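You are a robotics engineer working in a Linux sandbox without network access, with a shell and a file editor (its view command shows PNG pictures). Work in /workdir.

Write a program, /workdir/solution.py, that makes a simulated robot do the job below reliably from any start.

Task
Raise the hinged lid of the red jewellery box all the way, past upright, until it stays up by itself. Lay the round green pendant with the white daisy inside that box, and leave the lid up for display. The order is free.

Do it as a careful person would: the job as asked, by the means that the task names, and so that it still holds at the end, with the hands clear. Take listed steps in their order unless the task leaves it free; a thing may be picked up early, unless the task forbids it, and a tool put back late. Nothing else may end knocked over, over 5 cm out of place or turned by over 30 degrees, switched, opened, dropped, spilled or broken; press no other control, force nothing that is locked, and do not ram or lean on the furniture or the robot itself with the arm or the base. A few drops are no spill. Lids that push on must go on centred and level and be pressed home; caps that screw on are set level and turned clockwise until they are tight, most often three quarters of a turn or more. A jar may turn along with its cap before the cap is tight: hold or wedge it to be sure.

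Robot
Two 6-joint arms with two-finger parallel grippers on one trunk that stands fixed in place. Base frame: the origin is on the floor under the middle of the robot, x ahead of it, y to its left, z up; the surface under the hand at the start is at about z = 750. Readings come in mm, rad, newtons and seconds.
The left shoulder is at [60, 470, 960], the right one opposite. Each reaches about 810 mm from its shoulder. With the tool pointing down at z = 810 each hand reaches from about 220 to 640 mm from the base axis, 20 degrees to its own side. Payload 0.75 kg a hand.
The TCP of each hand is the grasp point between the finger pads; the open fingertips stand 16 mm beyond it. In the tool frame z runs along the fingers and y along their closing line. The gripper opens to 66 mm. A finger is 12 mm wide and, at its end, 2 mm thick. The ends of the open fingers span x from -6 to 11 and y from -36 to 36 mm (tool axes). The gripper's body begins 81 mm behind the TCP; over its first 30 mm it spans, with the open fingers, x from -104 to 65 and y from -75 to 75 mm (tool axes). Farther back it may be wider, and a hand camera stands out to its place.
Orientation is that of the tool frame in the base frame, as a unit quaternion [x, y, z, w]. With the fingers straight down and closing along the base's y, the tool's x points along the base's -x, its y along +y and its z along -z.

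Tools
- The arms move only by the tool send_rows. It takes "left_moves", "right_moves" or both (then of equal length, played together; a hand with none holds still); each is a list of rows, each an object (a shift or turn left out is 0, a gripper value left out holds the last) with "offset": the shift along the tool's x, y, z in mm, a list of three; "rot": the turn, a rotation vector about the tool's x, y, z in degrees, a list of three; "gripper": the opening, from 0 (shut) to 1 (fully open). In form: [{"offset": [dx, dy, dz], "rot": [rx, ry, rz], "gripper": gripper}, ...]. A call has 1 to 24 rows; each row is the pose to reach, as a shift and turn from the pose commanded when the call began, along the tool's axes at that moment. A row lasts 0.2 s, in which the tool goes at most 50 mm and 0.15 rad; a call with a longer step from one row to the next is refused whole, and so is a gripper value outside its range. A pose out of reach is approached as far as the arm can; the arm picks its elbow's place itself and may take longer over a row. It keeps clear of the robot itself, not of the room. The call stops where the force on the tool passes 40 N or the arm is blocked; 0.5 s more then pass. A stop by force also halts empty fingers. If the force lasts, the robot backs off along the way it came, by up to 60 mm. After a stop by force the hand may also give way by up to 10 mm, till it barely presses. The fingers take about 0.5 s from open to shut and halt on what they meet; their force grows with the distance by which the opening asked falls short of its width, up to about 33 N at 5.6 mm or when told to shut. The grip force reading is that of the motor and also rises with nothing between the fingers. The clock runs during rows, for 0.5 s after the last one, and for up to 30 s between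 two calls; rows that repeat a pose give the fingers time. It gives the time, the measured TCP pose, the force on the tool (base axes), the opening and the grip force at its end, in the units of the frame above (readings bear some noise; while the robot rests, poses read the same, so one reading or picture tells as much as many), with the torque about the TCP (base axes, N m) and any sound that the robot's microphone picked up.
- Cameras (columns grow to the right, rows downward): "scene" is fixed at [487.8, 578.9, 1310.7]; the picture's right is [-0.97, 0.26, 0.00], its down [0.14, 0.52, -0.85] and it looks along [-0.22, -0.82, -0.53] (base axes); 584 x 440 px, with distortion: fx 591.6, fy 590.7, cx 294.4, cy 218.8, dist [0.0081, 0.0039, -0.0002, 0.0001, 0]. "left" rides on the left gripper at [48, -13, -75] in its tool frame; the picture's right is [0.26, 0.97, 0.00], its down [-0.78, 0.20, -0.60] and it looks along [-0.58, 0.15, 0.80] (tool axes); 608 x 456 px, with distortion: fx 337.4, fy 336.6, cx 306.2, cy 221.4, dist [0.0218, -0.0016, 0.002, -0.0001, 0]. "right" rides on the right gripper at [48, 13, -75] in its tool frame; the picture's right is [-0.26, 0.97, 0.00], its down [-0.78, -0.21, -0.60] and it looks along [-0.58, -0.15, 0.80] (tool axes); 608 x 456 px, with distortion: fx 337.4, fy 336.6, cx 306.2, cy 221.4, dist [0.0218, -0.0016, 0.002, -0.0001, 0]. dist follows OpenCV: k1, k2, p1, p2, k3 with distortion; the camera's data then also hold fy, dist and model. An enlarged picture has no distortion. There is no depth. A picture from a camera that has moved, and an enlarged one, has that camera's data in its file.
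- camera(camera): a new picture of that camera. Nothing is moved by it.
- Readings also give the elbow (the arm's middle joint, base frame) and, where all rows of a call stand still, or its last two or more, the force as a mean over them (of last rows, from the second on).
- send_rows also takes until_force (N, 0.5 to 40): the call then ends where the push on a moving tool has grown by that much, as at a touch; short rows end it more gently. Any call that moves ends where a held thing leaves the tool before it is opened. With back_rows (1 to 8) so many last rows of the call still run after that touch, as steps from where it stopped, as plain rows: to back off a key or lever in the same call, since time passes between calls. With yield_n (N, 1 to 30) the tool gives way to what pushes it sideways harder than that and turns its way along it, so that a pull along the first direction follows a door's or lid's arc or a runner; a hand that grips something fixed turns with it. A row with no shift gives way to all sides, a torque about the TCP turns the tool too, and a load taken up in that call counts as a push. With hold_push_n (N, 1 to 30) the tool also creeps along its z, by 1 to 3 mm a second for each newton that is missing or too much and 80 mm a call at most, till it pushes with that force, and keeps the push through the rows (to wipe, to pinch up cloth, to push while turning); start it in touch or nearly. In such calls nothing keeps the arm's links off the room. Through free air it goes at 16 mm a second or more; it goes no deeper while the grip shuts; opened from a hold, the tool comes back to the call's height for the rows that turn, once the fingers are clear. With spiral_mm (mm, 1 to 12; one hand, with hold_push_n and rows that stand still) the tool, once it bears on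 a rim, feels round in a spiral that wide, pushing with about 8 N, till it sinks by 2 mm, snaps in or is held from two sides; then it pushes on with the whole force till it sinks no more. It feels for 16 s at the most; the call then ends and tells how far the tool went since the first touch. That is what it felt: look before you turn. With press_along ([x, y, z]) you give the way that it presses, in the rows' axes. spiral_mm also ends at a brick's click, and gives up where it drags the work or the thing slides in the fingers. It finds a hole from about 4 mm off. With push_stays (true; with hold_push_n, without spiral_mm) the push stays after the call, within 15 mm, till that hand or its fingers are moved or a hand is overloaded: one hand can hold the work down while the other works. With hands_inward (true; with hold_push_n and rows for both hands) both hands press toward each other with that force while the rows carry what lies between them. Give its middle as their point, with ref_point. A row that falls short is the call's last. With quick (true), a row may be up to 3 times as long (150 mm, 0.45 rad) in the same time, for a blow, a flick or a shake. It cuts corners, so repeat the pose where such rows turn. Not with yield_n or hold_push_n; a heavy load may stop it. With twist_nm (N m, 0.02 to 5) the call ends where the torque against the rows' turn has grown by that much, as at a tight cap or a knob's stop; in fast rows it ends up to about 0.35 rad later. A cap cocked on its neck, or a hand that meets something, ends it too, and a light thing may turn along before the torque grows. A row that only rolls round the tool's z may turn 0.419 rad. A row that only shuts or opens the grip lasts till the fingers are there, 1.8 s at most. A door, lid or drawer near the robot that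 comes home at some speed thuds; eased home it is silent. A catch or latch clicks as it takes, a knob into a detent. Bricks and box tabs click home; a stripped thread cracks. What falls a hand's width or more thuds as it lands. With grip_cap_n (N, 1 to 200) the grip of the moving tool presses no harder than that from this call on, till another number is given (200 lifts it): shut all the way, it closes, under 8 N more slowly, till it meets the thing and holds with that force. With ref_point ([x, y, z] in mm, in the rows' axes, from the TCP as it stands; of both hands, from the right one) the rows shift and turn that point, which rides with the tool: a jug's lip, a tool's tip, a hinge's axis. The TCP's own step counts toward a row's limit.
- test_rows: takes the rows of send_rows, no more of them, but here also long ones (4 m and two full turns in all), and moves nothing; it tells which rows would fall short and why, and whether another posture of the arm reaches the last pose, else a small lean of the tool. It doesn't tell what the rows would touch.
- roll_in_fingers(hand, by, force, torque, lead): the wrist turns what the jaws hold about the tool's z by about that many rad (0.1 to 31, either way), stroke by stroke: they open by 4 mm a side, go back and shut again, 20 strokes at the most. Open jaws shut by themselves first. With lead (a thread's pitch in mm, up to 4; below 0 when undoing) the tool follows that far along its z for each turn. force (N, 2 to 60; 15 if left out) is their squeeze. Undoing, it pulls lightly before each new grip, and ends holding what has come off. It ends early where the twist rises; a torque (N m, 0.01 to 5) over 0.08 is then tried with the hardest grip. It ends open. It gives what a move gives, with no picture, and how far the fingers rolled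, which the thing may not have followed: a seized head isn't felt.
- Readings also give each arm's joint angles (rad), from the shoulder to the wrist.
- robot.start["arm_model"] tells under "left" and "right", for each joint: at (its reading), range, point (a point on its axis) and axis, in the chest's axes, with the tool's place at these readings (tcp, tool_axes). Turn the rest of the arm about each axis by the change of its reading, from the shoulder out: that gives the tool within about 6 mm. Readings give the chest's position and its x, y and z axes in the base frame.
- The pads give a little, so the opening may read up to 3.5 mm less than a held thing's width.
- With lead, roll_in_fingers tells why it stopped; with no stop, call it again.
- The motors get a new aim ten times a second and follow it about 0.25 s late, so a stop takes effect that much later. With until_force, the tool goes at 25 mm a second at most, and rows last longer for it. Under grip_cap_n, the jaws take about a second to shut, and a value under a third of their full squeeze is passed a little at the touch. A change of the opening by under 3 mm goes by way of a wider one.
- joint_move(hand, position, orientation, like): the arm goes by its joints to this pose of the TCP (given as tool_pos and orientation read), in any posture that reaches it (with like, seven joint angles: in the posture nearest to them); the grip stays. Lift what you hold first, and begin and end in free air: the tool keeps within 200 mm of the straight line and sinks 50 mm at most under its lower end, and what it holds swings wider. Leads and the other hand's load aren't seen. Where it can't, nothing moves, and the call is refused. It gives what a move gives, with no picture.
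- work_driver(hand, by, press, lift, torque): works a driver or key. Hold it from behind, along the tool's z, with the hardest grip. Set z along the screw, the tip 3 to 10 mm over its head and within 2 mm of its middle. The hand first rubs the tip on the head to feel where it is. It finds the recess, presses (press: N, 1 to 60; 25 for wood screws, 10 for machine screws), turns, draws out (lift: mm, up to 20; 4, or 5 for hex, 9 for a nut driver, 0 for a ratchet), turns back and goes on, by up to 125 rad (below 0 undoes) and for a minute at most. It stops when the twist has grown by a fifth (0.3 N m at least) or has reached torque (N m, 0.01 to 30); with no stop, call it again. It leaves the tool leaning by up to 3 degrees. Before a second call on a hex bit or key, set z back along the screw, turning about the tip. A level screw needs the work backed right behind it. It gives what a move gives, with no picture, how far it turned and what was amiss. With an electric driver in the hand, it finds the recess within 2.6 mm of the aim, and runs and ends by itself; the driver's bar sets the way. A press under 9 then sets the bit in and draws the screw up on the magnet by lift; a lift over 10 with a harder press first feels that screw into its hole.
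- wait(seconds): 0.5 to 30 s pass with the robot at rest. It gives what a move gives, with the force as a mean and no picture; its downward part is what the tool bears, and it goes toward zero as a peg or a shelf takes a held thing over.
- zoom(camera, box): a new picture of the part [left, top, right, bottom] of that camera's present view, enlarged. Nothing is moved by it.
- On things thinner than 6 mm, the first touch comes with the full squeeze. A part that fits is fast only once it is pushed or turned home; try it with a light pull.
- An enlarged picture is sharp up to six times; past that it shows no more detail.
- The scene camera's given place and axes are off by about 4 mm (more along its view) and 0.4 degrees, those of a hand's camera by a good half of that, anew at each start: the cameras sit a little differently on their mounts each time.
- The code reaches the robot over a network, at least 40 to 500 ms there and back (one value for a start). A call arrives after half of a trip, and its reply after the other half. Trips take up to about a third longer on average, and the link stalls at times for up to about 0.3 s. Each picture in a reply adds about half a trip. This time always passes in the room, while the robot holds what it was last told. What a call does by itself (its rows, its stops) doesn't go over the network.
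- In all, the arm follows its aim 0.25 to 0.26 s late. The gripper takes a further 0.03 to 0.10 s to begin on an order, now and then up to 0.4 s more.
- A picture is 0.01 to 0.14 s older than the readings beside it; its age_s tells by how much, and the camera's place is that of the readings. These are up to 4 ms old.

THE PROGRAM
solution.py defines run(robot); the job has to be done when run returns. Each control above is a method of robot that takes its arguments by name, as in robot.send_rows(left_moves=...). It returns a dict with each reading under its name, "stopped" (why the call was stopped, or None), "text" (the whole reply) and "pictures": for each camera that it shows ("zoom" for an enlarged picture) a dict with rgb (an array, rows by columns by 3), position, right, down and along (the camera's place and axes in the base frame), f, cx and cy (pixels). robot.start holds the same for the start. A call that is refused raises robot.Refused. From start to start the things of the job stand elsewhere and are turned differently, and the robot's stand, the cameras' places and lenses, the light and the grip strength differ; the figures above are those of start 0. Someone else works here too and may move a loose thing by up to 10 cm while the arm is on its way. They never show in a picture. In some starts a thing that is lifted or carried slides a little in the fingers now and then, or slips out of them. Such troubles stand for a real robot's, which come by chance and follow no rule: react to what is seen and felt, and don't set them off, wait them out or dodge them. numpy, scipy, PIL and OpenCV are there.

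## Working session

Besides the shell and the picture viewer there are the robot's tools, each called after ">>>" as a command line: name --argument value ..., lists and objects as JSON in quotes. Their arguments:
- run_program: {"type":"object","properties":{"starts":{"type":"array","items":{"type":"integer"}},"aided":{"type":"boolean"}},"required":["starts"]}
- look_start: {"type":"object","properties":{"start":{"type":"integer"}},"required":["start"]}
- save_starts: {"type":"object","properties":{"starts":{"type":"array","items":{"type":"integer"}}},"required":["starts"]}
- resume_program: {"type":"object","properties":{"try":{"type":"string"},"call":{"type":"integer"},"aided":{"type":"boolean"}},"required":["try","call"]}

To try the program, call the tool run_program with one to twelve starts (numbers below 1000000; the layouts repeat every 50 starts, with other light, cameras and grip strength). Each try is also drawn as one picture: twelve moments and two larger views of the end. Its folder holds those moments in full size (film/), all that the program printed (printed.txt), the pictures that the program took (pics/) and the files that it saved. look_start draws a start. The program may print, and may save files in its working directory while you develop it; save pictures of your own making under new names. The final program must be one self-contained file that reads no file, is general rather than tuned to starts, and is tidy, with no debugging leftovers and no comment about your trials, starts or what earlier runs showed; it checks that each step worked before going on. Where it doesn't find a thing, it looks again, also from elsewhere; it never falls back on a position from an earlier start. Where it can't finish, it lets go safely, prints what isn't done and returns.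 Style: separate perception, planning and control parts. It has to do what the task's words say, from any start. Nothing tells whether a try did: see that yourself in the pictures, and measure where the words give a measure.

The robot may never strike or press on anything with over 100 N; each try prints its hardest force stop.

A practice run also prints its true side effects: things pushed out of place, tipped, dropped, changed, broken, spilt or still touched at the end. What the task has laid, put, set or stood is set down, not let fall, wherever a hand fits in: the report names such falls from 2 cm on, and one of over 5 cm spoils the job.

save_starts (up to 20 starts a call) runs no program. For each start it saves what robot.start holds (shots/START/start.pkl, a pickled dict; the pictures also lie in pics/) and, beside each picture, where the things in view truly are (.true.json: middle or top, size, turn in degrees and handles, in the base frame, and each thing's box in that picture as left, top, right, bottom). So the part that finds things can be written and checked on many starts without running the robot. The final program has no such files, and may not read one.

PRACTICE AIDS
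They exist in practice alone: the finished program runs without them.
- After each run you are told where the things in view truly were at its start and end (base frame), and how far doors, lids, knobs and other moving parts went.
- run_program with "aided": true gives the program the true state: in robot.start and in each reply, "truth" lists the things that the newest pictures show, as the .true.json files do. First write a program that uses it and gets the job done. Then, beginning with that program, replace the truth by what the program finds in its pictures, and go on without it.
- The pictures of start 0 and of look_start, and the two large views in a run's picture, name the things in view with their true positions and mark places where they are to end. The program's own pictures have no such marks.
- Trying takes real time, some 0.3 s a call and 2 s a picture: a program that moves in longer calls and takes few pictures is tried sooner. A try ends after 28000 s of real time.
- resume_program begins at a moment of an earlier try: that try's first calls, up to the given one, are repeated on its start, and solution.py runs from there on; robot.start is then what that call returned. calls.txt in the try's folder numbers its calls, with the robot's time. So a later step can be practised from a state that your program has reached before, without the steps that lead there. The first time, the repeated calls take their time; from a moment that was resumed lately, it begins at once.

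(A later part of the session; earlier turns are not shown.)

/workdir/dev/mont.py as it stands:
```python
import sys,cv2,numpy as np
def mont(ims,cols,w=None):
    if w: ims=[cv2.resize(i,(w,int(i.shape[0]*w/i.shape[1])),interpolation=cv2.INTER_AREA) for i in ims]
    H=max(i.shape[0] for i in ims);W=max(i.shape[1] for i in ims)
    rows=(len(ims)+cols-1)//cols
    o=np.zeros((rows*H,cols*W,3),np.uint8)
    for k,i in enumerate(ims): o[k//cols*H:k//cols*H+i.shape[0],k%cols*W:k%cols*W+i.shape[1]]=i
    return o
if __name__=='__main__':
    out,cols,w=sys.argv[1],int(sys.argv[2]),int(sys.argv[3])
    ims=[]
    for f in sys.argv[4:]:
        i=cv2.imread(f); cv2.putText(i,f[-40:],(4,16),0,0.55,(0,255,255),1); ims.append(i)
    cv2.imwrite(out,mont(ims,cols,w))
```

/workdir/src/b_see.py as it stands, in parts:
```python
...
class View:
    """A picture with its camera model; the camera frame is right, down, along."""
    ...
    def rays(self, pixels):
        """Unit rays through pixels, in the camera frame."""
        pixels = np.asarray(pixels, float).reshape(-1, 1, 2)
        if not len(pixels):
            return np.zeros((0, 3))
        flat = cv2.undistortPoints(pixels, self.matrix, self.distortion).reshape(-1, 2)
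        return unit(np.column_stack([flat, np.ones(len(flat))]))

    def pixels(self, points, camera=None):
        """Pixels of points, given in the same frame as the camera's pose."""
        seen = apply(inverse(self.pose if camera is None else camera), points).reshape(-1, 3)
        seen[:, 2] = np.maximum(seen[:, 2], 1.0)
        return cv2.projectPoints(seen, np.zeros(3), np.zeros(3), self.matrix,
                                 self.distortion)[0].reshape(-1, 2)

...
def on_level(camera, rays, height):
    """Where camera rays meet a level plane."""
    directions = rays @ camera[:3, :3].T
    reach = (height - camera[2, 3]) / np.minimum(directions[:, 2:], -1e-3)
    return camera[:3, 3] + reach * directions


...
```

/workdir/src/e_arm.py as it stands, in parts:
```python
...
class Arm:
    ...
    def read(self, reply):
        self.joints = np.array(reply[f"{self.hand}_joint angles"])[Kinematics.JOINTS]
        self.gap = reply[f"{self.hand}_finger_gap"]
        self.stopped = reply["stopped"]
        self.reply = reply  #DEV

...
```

>>> run_program --starts '[0,8]' --aided true

```text
start 0: the program ran to its end; ended at 70 s after 39 calls; force stops 1, the hardest at 40 N; side effects: none; picture: runs/007_start0/film.png
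truly, at the start (base frame, mm): red jewellery box lid middle [439.0, 20.0, 788.0], turned to -0.0 degrees (shut 0.0, open 105.0); daisy pendant middle [300.0, -195.0, 751.0], turned 39.0 degrees; red jewellery box inside top [440.0, 20.0, 755.0], turned -90.0 degrees; red jewellery box middle [440.0, 20.0, 767.0], turned -90.0 degrees; flat paint brush middle [455.0, 235.0, 754.0], turned -98.0 degrees; resin brush middle [488.0, 235.0, 753.0], turned -94.0 degrees; fine paint brush middle [536.0, -220.0, 753.0], turned 117.0 degrees; half-painted pendant middle [500.0, -101.0, 751.0], turned -90.0 degrees; green paint jar lid middle [552.0, -197.0, 755.0], turned -90.0 degrees; green paint jar middle [568.0, -170.0, 768.0], turned -98.0 degrees; blue paint jar lid middle [575.0, -375.0, 785.0], turned -80.0 degrees; mixing dish middle [590.0, 200.0, 763.0], turned -60.0 degrees; blue paint jar middle [575.0, -375.0, 768.0], turned -80.0 degrees; wooden liner brush middle [465.0, -445.0, 753.0], turned 103.0 degrees; red and white earring middle [647.0, -274.0, 751.0], turned 122.0 degrees; cotton bud middle [535.0, -460.0, 752.0], turned 70.0 degrees
truly, at the end (base frame, mm): red jewellery box lid middle [514.0, 16.0, 834.0], turned to 103.6 degrees (shut 0.0, open 105.0); daisy pendant middle [328.0, -237.0, 751.0], turned 38.0 degrees; red jewellery box inside top [448.0, 16.0, 755.0], turned -90.0 degrees; fine paint brush middle [536.0, -220.0, 753.0], turned 117.0 degrees; half-painted pendant middle [500.0, -101.0, 751.0], turned -90.0 degrees; green paint jar lid middle [552.0, -197.0, 755.0], turned -90.0 degrees; green paint jar middle [568.0, -170.0, 768.0], turned -98.0 degrees; wooden liner brush middle [465.0, -445.0, 753.0], turned 103.0 degrees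; blue paint jar lid middle [575.0, -375.0, 785.0], turned -80.0 degrees; red jewellery box middle [448.0, 16.0, 767.0], turned -90.0 degrees; blue paint jar middle [575.0, -375.0, 768.0], turned -80.0 degrees; flat paint brush middle [455.0, 235.0, 754.0], turned -98.0 degrees; cotton bud middle [535.0, -460.0, 752.0], turned 70.0 degrees; pencil middle [430.0, 520.0, 754.0], turned -86.0 degrees; yellow pendant middle [530.0, 460.0, 805.0], turned -90.0 degrees; red and white earring middle [647.0, -274.0, 751.0], turned 122.0 degrees
truly, parts that move: red jewellery box lid turns from 0 (shut) to 105 (open) degrees: -0 at the start, -0 to 105 on the way, 103.6 at the end; banding wheel turns from 0 (shut) to 360 (open) degrees: -0 at the start, -0 to -0 on the way, -0 at the end
the pendant is not in the fingers

start 8: the program ran to its end; ended at 76 s after 48 calls; force stops 0; side effects: none; picture: runs/007_start8/film.png
truly, at the start (base frame, mm): red jewellery box lid middle [389.0, 20.0, 788.0], turned to -0.0 degrees (shut 0.0, open 105.0); daisy pendant middle [348.0, -134.0, 751.0], turned -100.0 degrees; red jewellery box inside top [390.0, 20.0, 755.0], turned -90.0 degrees; flat paint brush middle [405.0, 235.0, 754.0], turned -98.0 degrees; resin brush middle [438.0, 235.0, 753.0], turned -94.0 degrees; red jewellery box middle [390.0, 20.0, 767.0], turned -90.0 degrees; mixing dish middle [540.0, 200.0, 763.0], turned -60.0 degrees; yellow pendant middle [480.0, 460.0, 805.0], turned -90.0 degrees; square pendant blank middle [600.0, 310.0, 752.0], turned -84.0 degrees; half-painted pendant middle [450.0, -101.0, 751.0], turned -90.0 degrees; banding wheel middle [480.0, 460.0, 798.0], turned to -0.0 degrees (shut 0.0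, open 360.0); orange paint jar lid middle [664.0, 103.0, 785.0], turned -124.0 degrees; green paint jar middle [518.0, -170.0, 768.0], turned -98.0 degrees; fine paint brush middle [486.0, -220.0, 753.0], turned 117.0 degrees; green paint jar lid middle [502.0, -197.0, 755.0], turned -90.0 degrees; orange paint jar middle [664.0, 103.0, 768.0], turned -124.0 degrees
truly, at the end (base frame, mm): red jewellery box lid middle [464.0, 20.0, 833.0], turned to 105.0 degrees (shut 0.0, open 105.0); daisy pendant middle [406.0, 28.0, 756.0], turned -111.0 degrees; red jewellery box inside top [396.0, 20.0, 755.0], turned -90.0 degrees; red jewellery box middle [396.0, 20.0, 767.0], turned -90.0 degrees; half-painted pendant middle [450.0, -101.0, 751.0], turned -90.0 degrees; green paint jar middle [518.0, -170.0, 768.0], turned -98.0 degrees; green paint jar lid middle [502.0, -197.0, 755.0], turned -90.0 degrees; fine paint brush middle [486.0, -220.0, 753.0], turned 117.0 degrees; flat paint brush middle [405.0, 235.0, 754.0], turned -98.0 degrees; yellow pendant middle [480.0, 460.0, 805.0], turned -90.0 degrees; banding wheel middle [480.0, 460.0, 798.0], turned to -0.0 degrees (shut 0.0, open 360.0); resin brush middle [438.0, 235.0, 753.0], turned -94.0 degrees; pencil middle [380.0, 520.0, 754.0], turned -86.0 degrees; mixing dish middle [540.0, 200.0, 763.0], turned -60.0 degrees; banding wheel base middle [480.0, 460.0, 768.0], turned -90.0 degrees; yellow paint jar lid middle [655.0, 28.0, 785.0], turned -68.0 degrees
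truly, parts that move: red jewellery box lid turns from 0 (shut) to 105 (open) degrees: -0 at the start, -0 to 105 on the way, 105 at the end; banding wheel turns from 0 (shut) to 360 (open) degrees: -0 at the start, -0 to -0 on the way, -0 at the end
```

```bash
cd /workdir; d=$(ls -d runs/* | tail -2|head -1); cut -c1-110 $d/trace.txt | grep -v ^look; python3 dev/mont.py dev/m.png 4 450 $(ls $d/pics/*.png | tail -12)
```

```text
lean 40
jump right [358.2 -208.7 1039.2] [0.5 0.4 -0.4 0.1 -0.1 -0.0] 
follow right [281.0 -349.0 951.5] [-0.9 -0.9 -1.5 -0.1 0.2 0.2] 66.00 [11.3 7.4 3.5] 
jump left [322.5 139.1 1011.2] [-0.4 0.5 0.2 0.1 0.1 -0.0] 
follow left [351.2 11.8 868.5] [-0.2 -1.2 0.0 0.1 0.0 0.1] 66.10 [-9.4 17.8 1.1] 
box 0.99 2.02 0.10 105 [0.6 -0.0 -0.3 0.0 -1.9 3.1 441.5 16.8 0.1 750.4] [-0.0 -0.1 -0.0 -0.0 -0.0 0.0]
follow left [362.7 15.7 806.2] [-0.3 0.9 0.1 0.1 -0.2 0.1] 66.10 [1.3 -3.5 4.6] 
box 1.00 1.27 0.21 73 [0.6 -0.0 -0.1 -0.1 -2.2 3.0 443.2 17.5 -0.1 749.5] [-0.3 -0.2 0.2 0.0 0.1 0.0]
follow left [384.6 16.5 785.0] [0.0 1.0 -1.5 0.1 -0.3 -0.0] 44.00 [-8.0 14.1 4.6] 
box 0.99 0.77 0.24 64 [0.5 -0.0 -0.0 0.0 -2.2 2.9 443.3 17.7 -0.1 749.0] [-0.1 0.0 0.2 0.0 0.1 0.0]
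settle left [388.7 15.4 785.3] [-2.2 2.2 -2.3 0.6 0.4 0.3]
settle left [385.8 18.3 781.7] [0.6 -0.5 1.3 -0.1 -0.0 0.2]
settle left [384.9 18.8 782.0] [1.3 -0.9 1.0 -0.3 -0.4 -0.2]
settle left [386.6 17.2 782.9] [-0.2 0.6 0.1 -0.1 -0.0 -0.0]
gap left [386.8 14.7 783.7] 23.90 3.40 
follow left [534.8 12.6 884.7] [-0.0 1.9 -2.0 0.3 -0.1 0.0] 23.90 [-16.6 21.7 -0.8] 
gap left [534.8 12.6 884.1] 43.90 0.10 
follow left [493.4 10.9 897.7] [1.3 1.8 1.4 0.2 -0.2 0.1] 43.90 [15.0 -23.5 -1.8] 
follow left [343.1 17.1 856.0] [2.6 0.7 -3.3 -0.2 0.0 0.1] 65.60 [9.7 -18.1 -3.6] 
box 1.00 0.99 104.20 87 [0.6 -0.0 0.0 0.1 -2.1 2.9 448.6 13.7 0.0 748.8] [-0.0 0.0 -0.0 0.0 0.1 0.0]
right 40 20 6.09 [6.0 8.0 5.0]
follow left [279.6 348.0 950.7] [0.4 2.0 -0.7 0.1 0.0 0.0] 65.60 [10.0 -6.7 -0.4] 
follow right [364.9 -54.7 845.8] [0.0 1.0 -0.2 0.0 0.1 0.1] 66.00 [-8.6 -14.5 2.0] 
box 1.00 1.73 104.27 90 [-0.3 -0.1 0.1 1.9 -0.1 -2.4 445.8 19.0 -0.5 749.8] [0.0 -0.1 0.0 0.0 0.1 0.0]
grasp 67.93 20 102.45
follow right [277.5 -256.4 820.0] [-0.8 -2.4 -3.3 -0.3 0.3 0.1] 66.00 [8.7 9.2 -6.8] 
pendant 1.00 0.27 [298.8 -194.5 752.3] [-0.3 -0.0 0.1 1.8 -0.0 -2.4 445.5 18.9 -0.5 749.3] [0.0 -0.0 0.1 -0.0 
follow right [298.8 -196.3 769.4] [-0.7 -0.2 -0.4 -0.0 0.3 0.1] 66.00 [-6.5 -8.0 6.4] 
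pendant 1.00 0.17 [326.3 -236.6 752.1] [-0.3 -0.0 0.1 1.8 -0.1 -2.4 445.6 18.8 -0.5 749.1] [-0.0 0.0 0.1 -0.0 
follow right [327.3 -233.5 755.1] [0.1 -0.5 -0.3 0.1 0.1 -0.0] 66.00 [-9.6 -4.7 5.2] 
pendant 1.00 0.29 [326.9 -236.5 752.1] [-0.3 -0.0 0.1 1.9 -0.2 -2.5 445.8 18.7 -0.5 749.1] [-0.0 0.0 0.1 -0.0 
follow right [328.7 -233.0 752.4] [-0.6 -0.8 -4.6 -0.2 0.4 -1.0] 66.00 [-12.2 -10.9 19.4] 
pendant 1.00 0.40 [327.4 -236.7 752.0] [-0.3 -0.1 0.1 1.9 -0.1 -2.5 445.7 18.6 -0.4 749.0] [-0.0 -0.0 0.3 0.0 
gap right [327.2 -232.8 752.4] 49.30 0.90 stopped in row 1 (right hand): the force on the tool passed its limi
follow right [332.3 -232.3 797.0] [-3.6 -1.6 -5.3 -0.6 1.0 -0.3] 51.80 [-2.6 0.1 -10.7] 
```

View /workdir/dev/m.png

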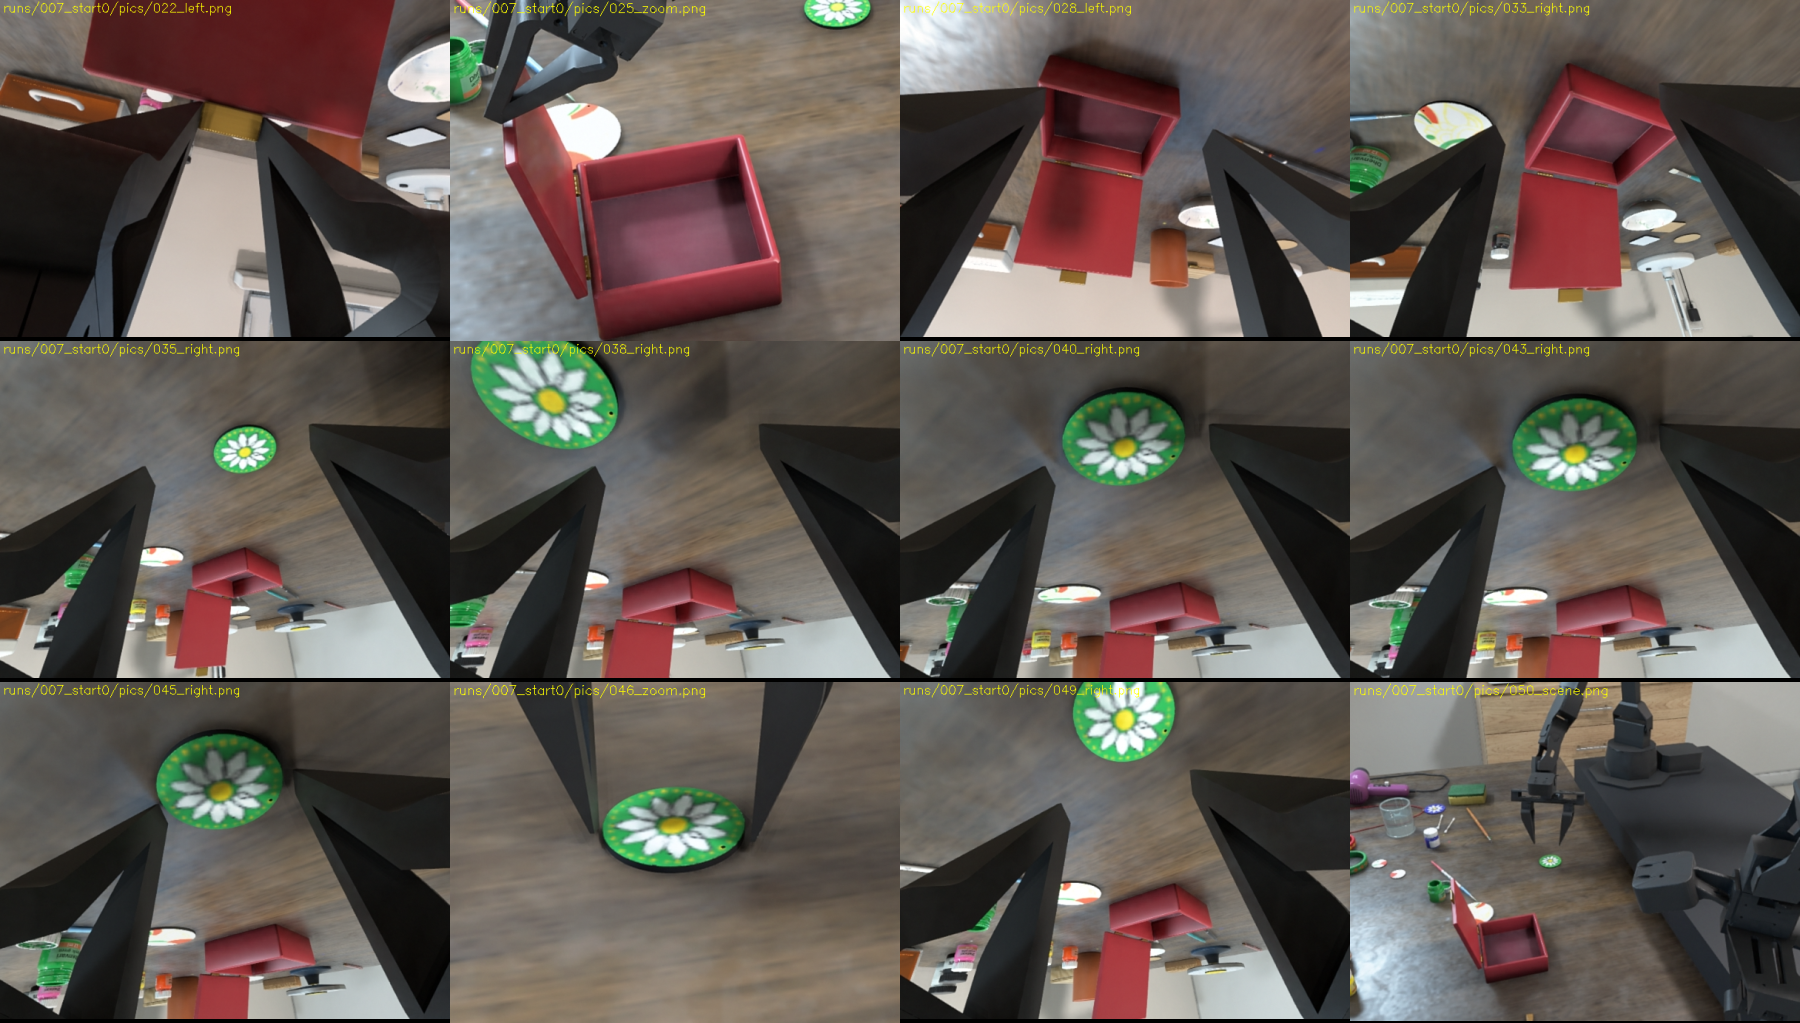

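```bash
cd /workdir; grep stopped runs/007_start0/trace.txt; d=runs/007_start8; sed -n '/^grasp/,$p' $d/trace.txt | cut -c1-130 | grep -v ^look; python3 dev/mont.py dev/m.png 4 450 $(ls $d/pics/*.png | tail -8)
```

```text
gap right [327.2 -232.8 752.4] 49.30 0.90 stopped in row 1 (right hand): the force on the tool passed its limit at 40 N (the readings are from after the stop); the commanded pose is now the measured one
grasp 49.96 20 43.25
follow right [306.4 -176.7 817.9] [0.2 0.2 -1.1 -0.2 0.2 0.2] 66.10 [8.2 11.7 -5.8] 
pendant 1.00 0.25 [341.3 -133.1 752.8] [-0.7 0.0 0.2 2.2 1.0 0.6 391.3 20.5 0.2 749.8] [0.0 0.0 -0.1 -0.0 0.0 0.0]
follow right [337.8 -134.2 768.1] [2.2 -0.6 1.4 0.0 0.0 -0.2] 66.10 [-6.6 -10.1 6.6] 
pendant 1.00 0.30 [341.7 -132.6 752.6] [-0.8 -0.0 0.2 2.2 1.0 0.5 391.3 20.2 0.2 749.6] [-0.0 0.0 0.1 -0.0 -0.0 0.0]
follow right [343.7 -129.3 755.4] [-0.1 -1.1 -0.1 -0.3 0.2 0.0] 66.10 [-9.3 -9.2 6.1] 
pendant 1.00 0.42 [342.0 -132.8 752.5] [-0.8 -0.0 0.2 2.2 1.1 0.5 391.4 19.9 0.2 749.5] [-0.0 0.0 0.2 -0.0 -0.0 -0.0]
settle right [344.8 -129.9 754.4] [-1.0 -0.7 0.3 -0.1 0.0 -0.1]
settle right [344.8 -131.3 754.0] [-1.0 0.5 0.6 0.3 -0.0 0.0]
settle right [344.1 -130.3 755.5] [-0.3 -0.3 -0.8 -0.2 0.0 0.3]
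follow right [342.9 -131.7 751.2] [0.9 1.0 -3.0 -0.1 -0.1 0.3] 66.10 [-16.2 -18.9 14.3] 
pendant 1.00 0.23 [342.2 -132.8 752.4] [-0.8 -0.1 0.2 2.2 1.1 0.4 391.4 19.7 0.2 749.4] [0.0 0.0 0.1 -0.0 -0.0 0.0]
gap right [345.8 -128.9 751.2] 46.90 18.10 
follow right [344.2 -130.1 791.8] [-0.2 -0.5 0.3 -0.2 -0.2 0.2] 46.90 [-2.1 -1.3 -10.8] 
follow right [316.7 -41.4 793.2] [0.9 1.1 -0.7 -0.1 0.1 -0.2] 46.90 [-6.0 -14.7 2.6] 
box 0.98 0.50 105.13 0 [-0.8 -0.1 0.2 2.2 1.1 0.6 391.5 20.4 0.2 749.5] [-0.0 -0.1 0.2 0.1 0.0 -0.0]
follow right [401.7 30.8 793.5] [-0.1 -0.5 -1.3 -0.4 0.0 -0.1] 46.90 [-13.5 -19.5 1.7] 
follow right [401.9 29.3 755.9] [-0.2 0.9 -2.7 0.2 -0.0 -0.1] 46.90 [-12.0 -18.8 7.9] 
gap right [404.0 29.7 756.2] 52.20 0.20 
follow right [393.7 24.4 800.7] [0.2 -0.5 0.4 -0.2 -0.2 0.1] 52.00 [12.5 19.4 -7.5] 
follow right [346.2 -12.8 843.3] [2.0 -2.1 2.8 -0.2 -0.0 0.2] 66.00 [10.4 19.4 -2.9] 
box 1.00 0.92 105.17 112 [-0.8 -0.1 0.2 2.4 1.0 0.3 390.9 21.2 0.1 749.5] [0.2 -0.2 -0.0 0.0 0.0 -0.0]
pendant 1.00 0.99 [398.6 27.8 757.3] [-0.9 -0.0 0.3 2.4 1.0 0.2 390.9 20.9 0.2 749.3] [0.0 0.0 -0.6 -0.1 0.1 0.0]
```

View /workdir/dev/m.png

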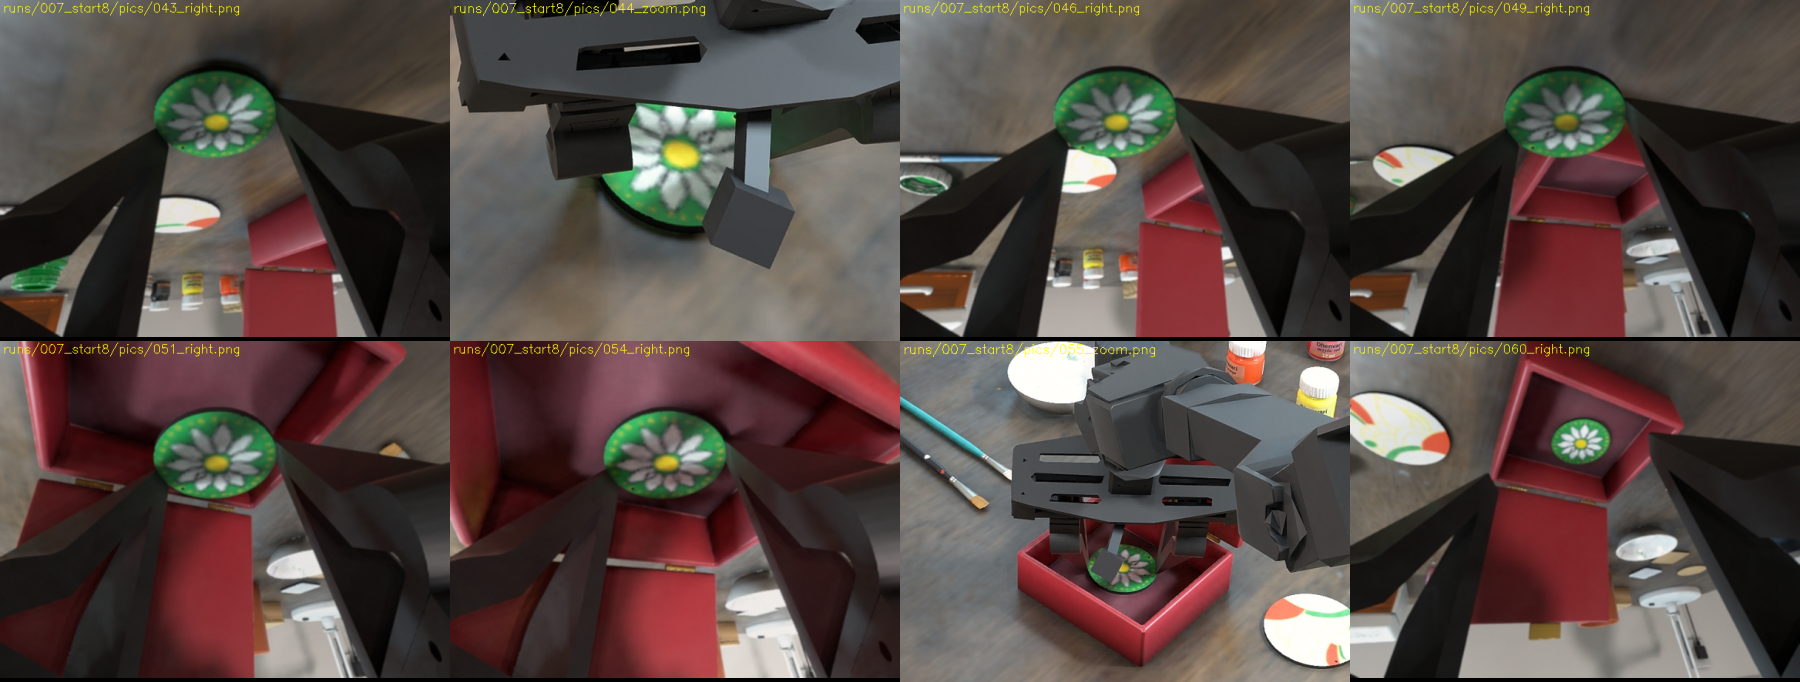

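```bash
cd /workdir; python3 - <<'E'
import pickle
exec(''.join(open('src/'+f).read() for f in['a_head.py','b_see.py']))
for s,px,z in[(4,[(349,104),(400,438)],833),(1,[(0,276),(540,95)],833),(3,[(0,212),(584,82)],833),(6,[(0,186),(584,200)],833),(9,[(252,438),(500,180)],833),(5,[(5,184),(365,438)],833),(3,[(0,285),(584,140)],750),(1,[(0,305),(560,119)],750)]:
    v=View(pickle.load(open(f'shots/{s}/start.pkl','rb'))['pictures']['scene']);print(s,on_level(v.pose,v.rays(px),z).round().tolist())
E
```

```text
4 [[165.0, -581.0, 833.0], [176.0, 276.0, 833.0]]
1 [[195.0, -397.0, 833.0], [180.0, 586.0, 833.0]]
3 [[138.0, -428.0, 833.0], [154.0, 621.0, 833.0]]
6 [[183.0, -468.0, 833.0], [174.0, 490.0, 833.0]]
9 [[146.0, 233.0, 833.0], [188.0, -565.0, 833.0]]
5 [[88.0, 596.0, 833.0], [138.0, -224.0, 833.0]]
3 [[204.0, -458.0, 750.0], [224.0, 601.0, 750.0]]
1 [[176.0, -426.0, 750.0], [184.0, 670.0, 750.0]]
```

```bash
cd /workdir; python3 - <<'E'
import pickle,sys
sys.path.insert(0,'dev');from mont import mont
exec(''.join(open('src/'+f).read() for f in['a_head.py','b_see.py']))
o=[]
for s in(1,3,4,5,9,31):
    p=pickle.load(open(f'shots/{s}/start.pkl','rb'))['pictures']['scene'];v=View(p);im=np.clip(p['rgb'][...,::-1]*1.7,0,255).astype(np.uint8).copy()
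    for (x,z),c in(((160,820),(0,255,0)),((160,780),(0,255,255))):
        for q in v.pixels([[x,y,z] for y in range(-500,500,20)]): cv2.circle(im,tuple(np.clip(q,-9999,9999).astype(int)),1,c,-1)
    o.append(im)
cv2.imwrite('dev/m.png',mont(o,3,500))
E
```

```text
(no output)
```

View /workdir/dev/m.png

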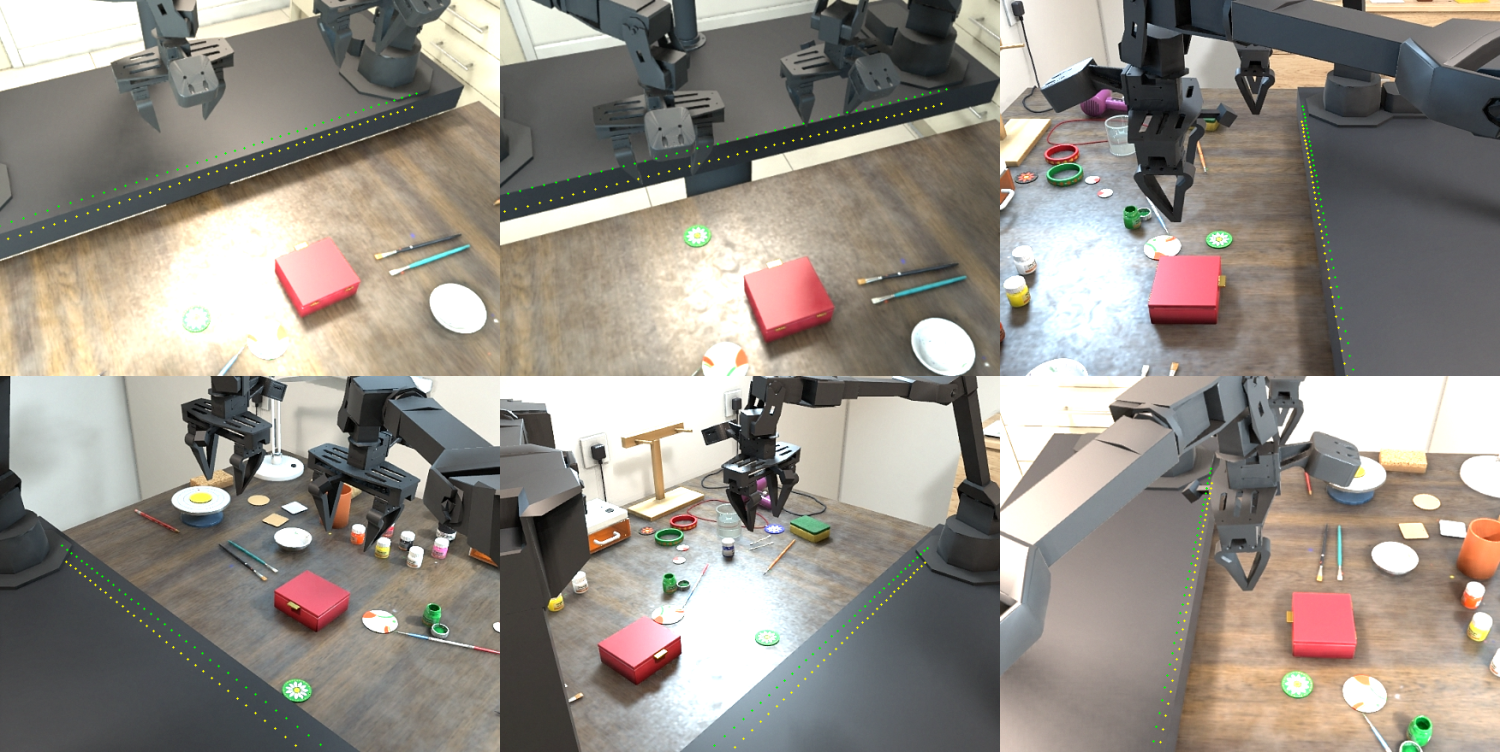

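```bash
cd /workdir && ls -la . src dev runs && cat dev/build.sh && cat src/a_head.py dev/trace.py
```

```text
.:
total 76
drwxr-xr-x  8 agent agent  4096 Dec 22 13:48 .
drwxr-xr-x 22 root  root   4096 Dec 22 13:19 ..
drwxr-xr-x  2 agent agent  4096 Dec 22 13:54 dev
drwxr-xr-x  2 agent agent  4096 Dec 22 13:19 pics
drwxr-xr-x 10 agent agent  4096 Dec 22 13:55 runs
drwxr-xr-x 42 agent agent  4096 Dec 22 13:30 shots
-rw-r--r--  1 agent agent 43160 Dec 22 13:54 solution.py
drwxr-xr-x  2 agent agent  4096 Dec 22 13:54 src
drwxr-xr-x  3 agent agent  4096 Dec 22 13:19 start0

dev:
total 1700
drwxr-xr-x 2 agent agent    4096 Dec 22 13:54 .
drwxr-xr-x 8 agent agent    4096 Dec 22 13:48 ..
-rw-r--r-- 1 agent agent   49708 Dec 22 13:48 arm.pkl
-rw-r--r-- 1 agent agent    1375 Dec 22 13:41 arm.py
-rw-r--r-- 1 agent agent    1094 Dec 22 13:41 arm2.py
-rw-r--r-- 1 agent agent     139 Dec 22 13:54 build.sh
-rw-r--r-- 1 agent agent    2242 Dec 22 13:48 dims.py
-rw-r--r-- 1 agent agent    1287 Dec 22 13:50 exp1.py
-rw-r--r-- 1 agent agent    2420 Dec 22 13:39 fing.py
-rw-r--r-- 1 agent agent     723 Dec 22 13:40 fing2.py
-rw-r--r-- 1 agent agent    5730 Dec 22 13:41 lib0.py
-rw-r--r-- 1 agent agent     664 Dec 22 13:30 lst.py
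-rw-r--r-- 1 agent agent 1615495 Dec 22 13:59 m.png
-rw-r--r-- 1 agent agent     663 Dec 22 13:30 mont.py
-rw-r--r-- 1 agent agent    1388 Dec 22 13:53 ov.py
-rw-r--r-- 1 agent agent     926 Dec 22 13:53 pl.py
-rw-r--r-- 1 agent agent     648 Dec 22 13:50 scn.py
-rw-r--r-- 1 agent agent     690 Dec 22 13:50 trace.py

runs:
total 40
drwxr-xr-x 10 agent agent 4096 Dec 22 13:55 .
drwxr-xr-x  8 agent agent 4096 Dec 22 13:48 ..
drwxr-xr-x  4 agent agent 4096 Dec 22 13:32 003_start0
drwxr-xr-x  4 agent agent 4096 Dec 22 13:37 004_start0
drwxr-xr-x  4 agent agent 4096 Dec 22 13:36 004_start6
drwxr-xr-x  4 agent agent 4096 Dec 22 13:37 004_start8
drwxr-xr-x  4 agent agent 4096 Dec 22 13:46 005_start6
drwxr-xr-x  4 agent agent 4096 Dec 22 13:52 006_start8
drwxr-xr-x  4 agent agent 4096 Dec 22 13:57 007_start0
drwxr-xr-x  4 agent agent 4096 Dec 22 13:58 007_start8

src:
total 64
drwxr-xr-x 2 agent agent 4096 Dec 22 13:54 .
drwxr-xr-x 8 agent agent 4096 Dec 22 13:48 ..
-rw-r--r-- 1 agent agent 2941 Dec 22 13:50 a_head.py
-rw-r--r-- 1 agent agent 9201 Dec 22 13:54 b2_find.py
-rw-r--r-- 1 agent agent 9894 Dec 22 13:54 b_see.py
-rw-r--r-- 1 agent agent 2312 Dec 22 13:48 c_kin.py
-rw-r--r-- 1 agent agent 5566 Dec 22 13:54 d_plan.py
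-rw-r--r-- 1 agent agent 6879 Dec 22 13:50 e_arm.py
-rw-r--r-- 1 agent agent 5677 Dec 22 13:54 f_job.py
cd /workdir; cat src/a_head.py dev/trace.py src/b_see.py src/b2_find.py src/c_kin.py src/d_plan.py src/e_arm.py src/f_job.py > solution.py
"""Open the red jewellery box and lay the green daisy pendant inside it.

The scene camera says roughly where the box and the pendant are. Each hand
then measures its own true pose from their outlines in its camera, pinches the
lid's brass tab and swings it over, and carries the pendant by its rim.

Units are mm and degrees; joint angles are in rad. A pose is a 4 x 4 matrix.
"""
from collections import namedtuple

import cv2
import numpy as np
from scipy.optimize import least_squares
from scipy.spatial.transform import Rotation

# --------------------------------------------------------------------------
# Shapes and geometry
# --------------------------------------------------------------------------

TABLE_Z = 750.0
SIDE = {"left": 1, "right": -1}

# Box frame: origin under its middle, x from the tab to the hinge, z up.
BODY = ((-50, -55, 0), (50, 55, 34))
LID = ((-50, -55, 34), (50, 55, 42))
TAB = ((-61.5, -12, 36), (-50, 12, 39))
HINGE = np.array([51.0, 0.0, 34.0])
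INSIDE_HALF = np.array([42.0, 47.0])
FLOOR_HEIGHT = 5.0
RIM_HEIGHT = 34.0
EDGE_RADIUS = 1.5
LID_STOP = 105.0

PENDANT_RADIUS = 24.0
PENDANT_THICKNESS = 3.0

# Tool frame: the middle between the ends of the fingers.
FINGERTIP = np.array([3.3, 0.0, 16.0])
FINGERTIP_HALF_WIDTH = 5.0
FULL_GAP = 66.0

inverse = np.linalg.inv


class Failure(Exception):
    """A step that cannot be completed."""


def pose(rotation, position):
    matrix = np.eye(4)
    matrix[:3, :3] = rotation
    matrix[:3, 3] = position
    return matrix


def turn(vector):
    """Rotation matrix of a rotation vector in degrees."""
    return cv2.Rodrigues(np.radians(np.asarray(vector, float)))[0]


def turn_vector(rotation):
    return Rotation.from_matrix(rotation).as_rotvec(degrees=True)


def apply(transform, points):
    return np.asarray(points, float) @ transform[:3, :3].T + transform[:3, 3]


def shifted(transform, shift):
    return pose(transform[:3, :3], transform[:3, 3] + shift)


def nudged(transform, change):
    """The pose shifted by change[:3] and turned in place by change[3:]."""
    return pose(turn(change[3:]) @ transform[:3, :3], transform[:3, 3] + change[:3])


def difference(goal, start):
    """The change that nudges start onto goal."""
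    return np.r_[goal[:3, 3] - start[:3, 3], turn_vector(goal[:3, :3] @ start[:3, :3].T)]


def unit(vectors):
    return vectors / (np.linalg.norm(vectors, axis=-1, keepdims=True) + 1e-12)


def corners(block, inset=0.0):
    low, high = np.add(block[0], inset), np.subtract(block[1], inset)
    return np.array(np.meshgrid(*zip(low, high))).reshape(3, -1).T


def box_pose(x, y, yaw, z=TABLE_Z):
    return pose(turn([0, 0, yaw]), [x, y, z])


def yaw_of(box):
    return np.degrees(np.arctan2(box[1, 0], box[0, 0]))


def lid_pose(angle):
    """Takes points of the shut lid to their place at this angle (box frame)."""
    rotation = turn([0, angle, 0])
    return pose(rotation, HINGE - rotation @ HINGE)


import pickle, copy
_kept=[0]
def trace(*a):
    def f(x):
        if isinstance(x,(np.ndarray,list,tuple)): return '['+' '.join('%.1f'%v for v in np.ravel(x))+']'
        if isinstance(x,(float,np.floating)): return '%.2f'%x
        return '' if x is None else str(x)
    open('trace.txt','a').write(' '.join(f(x) for x in a)+'\n')
def keep(arm,view):
    v=copy.copy(view); v.rgb=view.rgb.astype(np.float16); e=arm.eye
    pickle.dump(dict(view=v.__dict__,hand=arm.hand,joints=arm.joints,gap=arm.gap,kin=arm.kinematics.__dict__,eye={k:x for k,x in e.__dict__.items() if k!='kinematics'}),open('look%02d.pkl'%_kept[0],'wb'))
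    trace('look',_kept[0],arm.hand,arm.reply['t']); _kept[0]+=1
```

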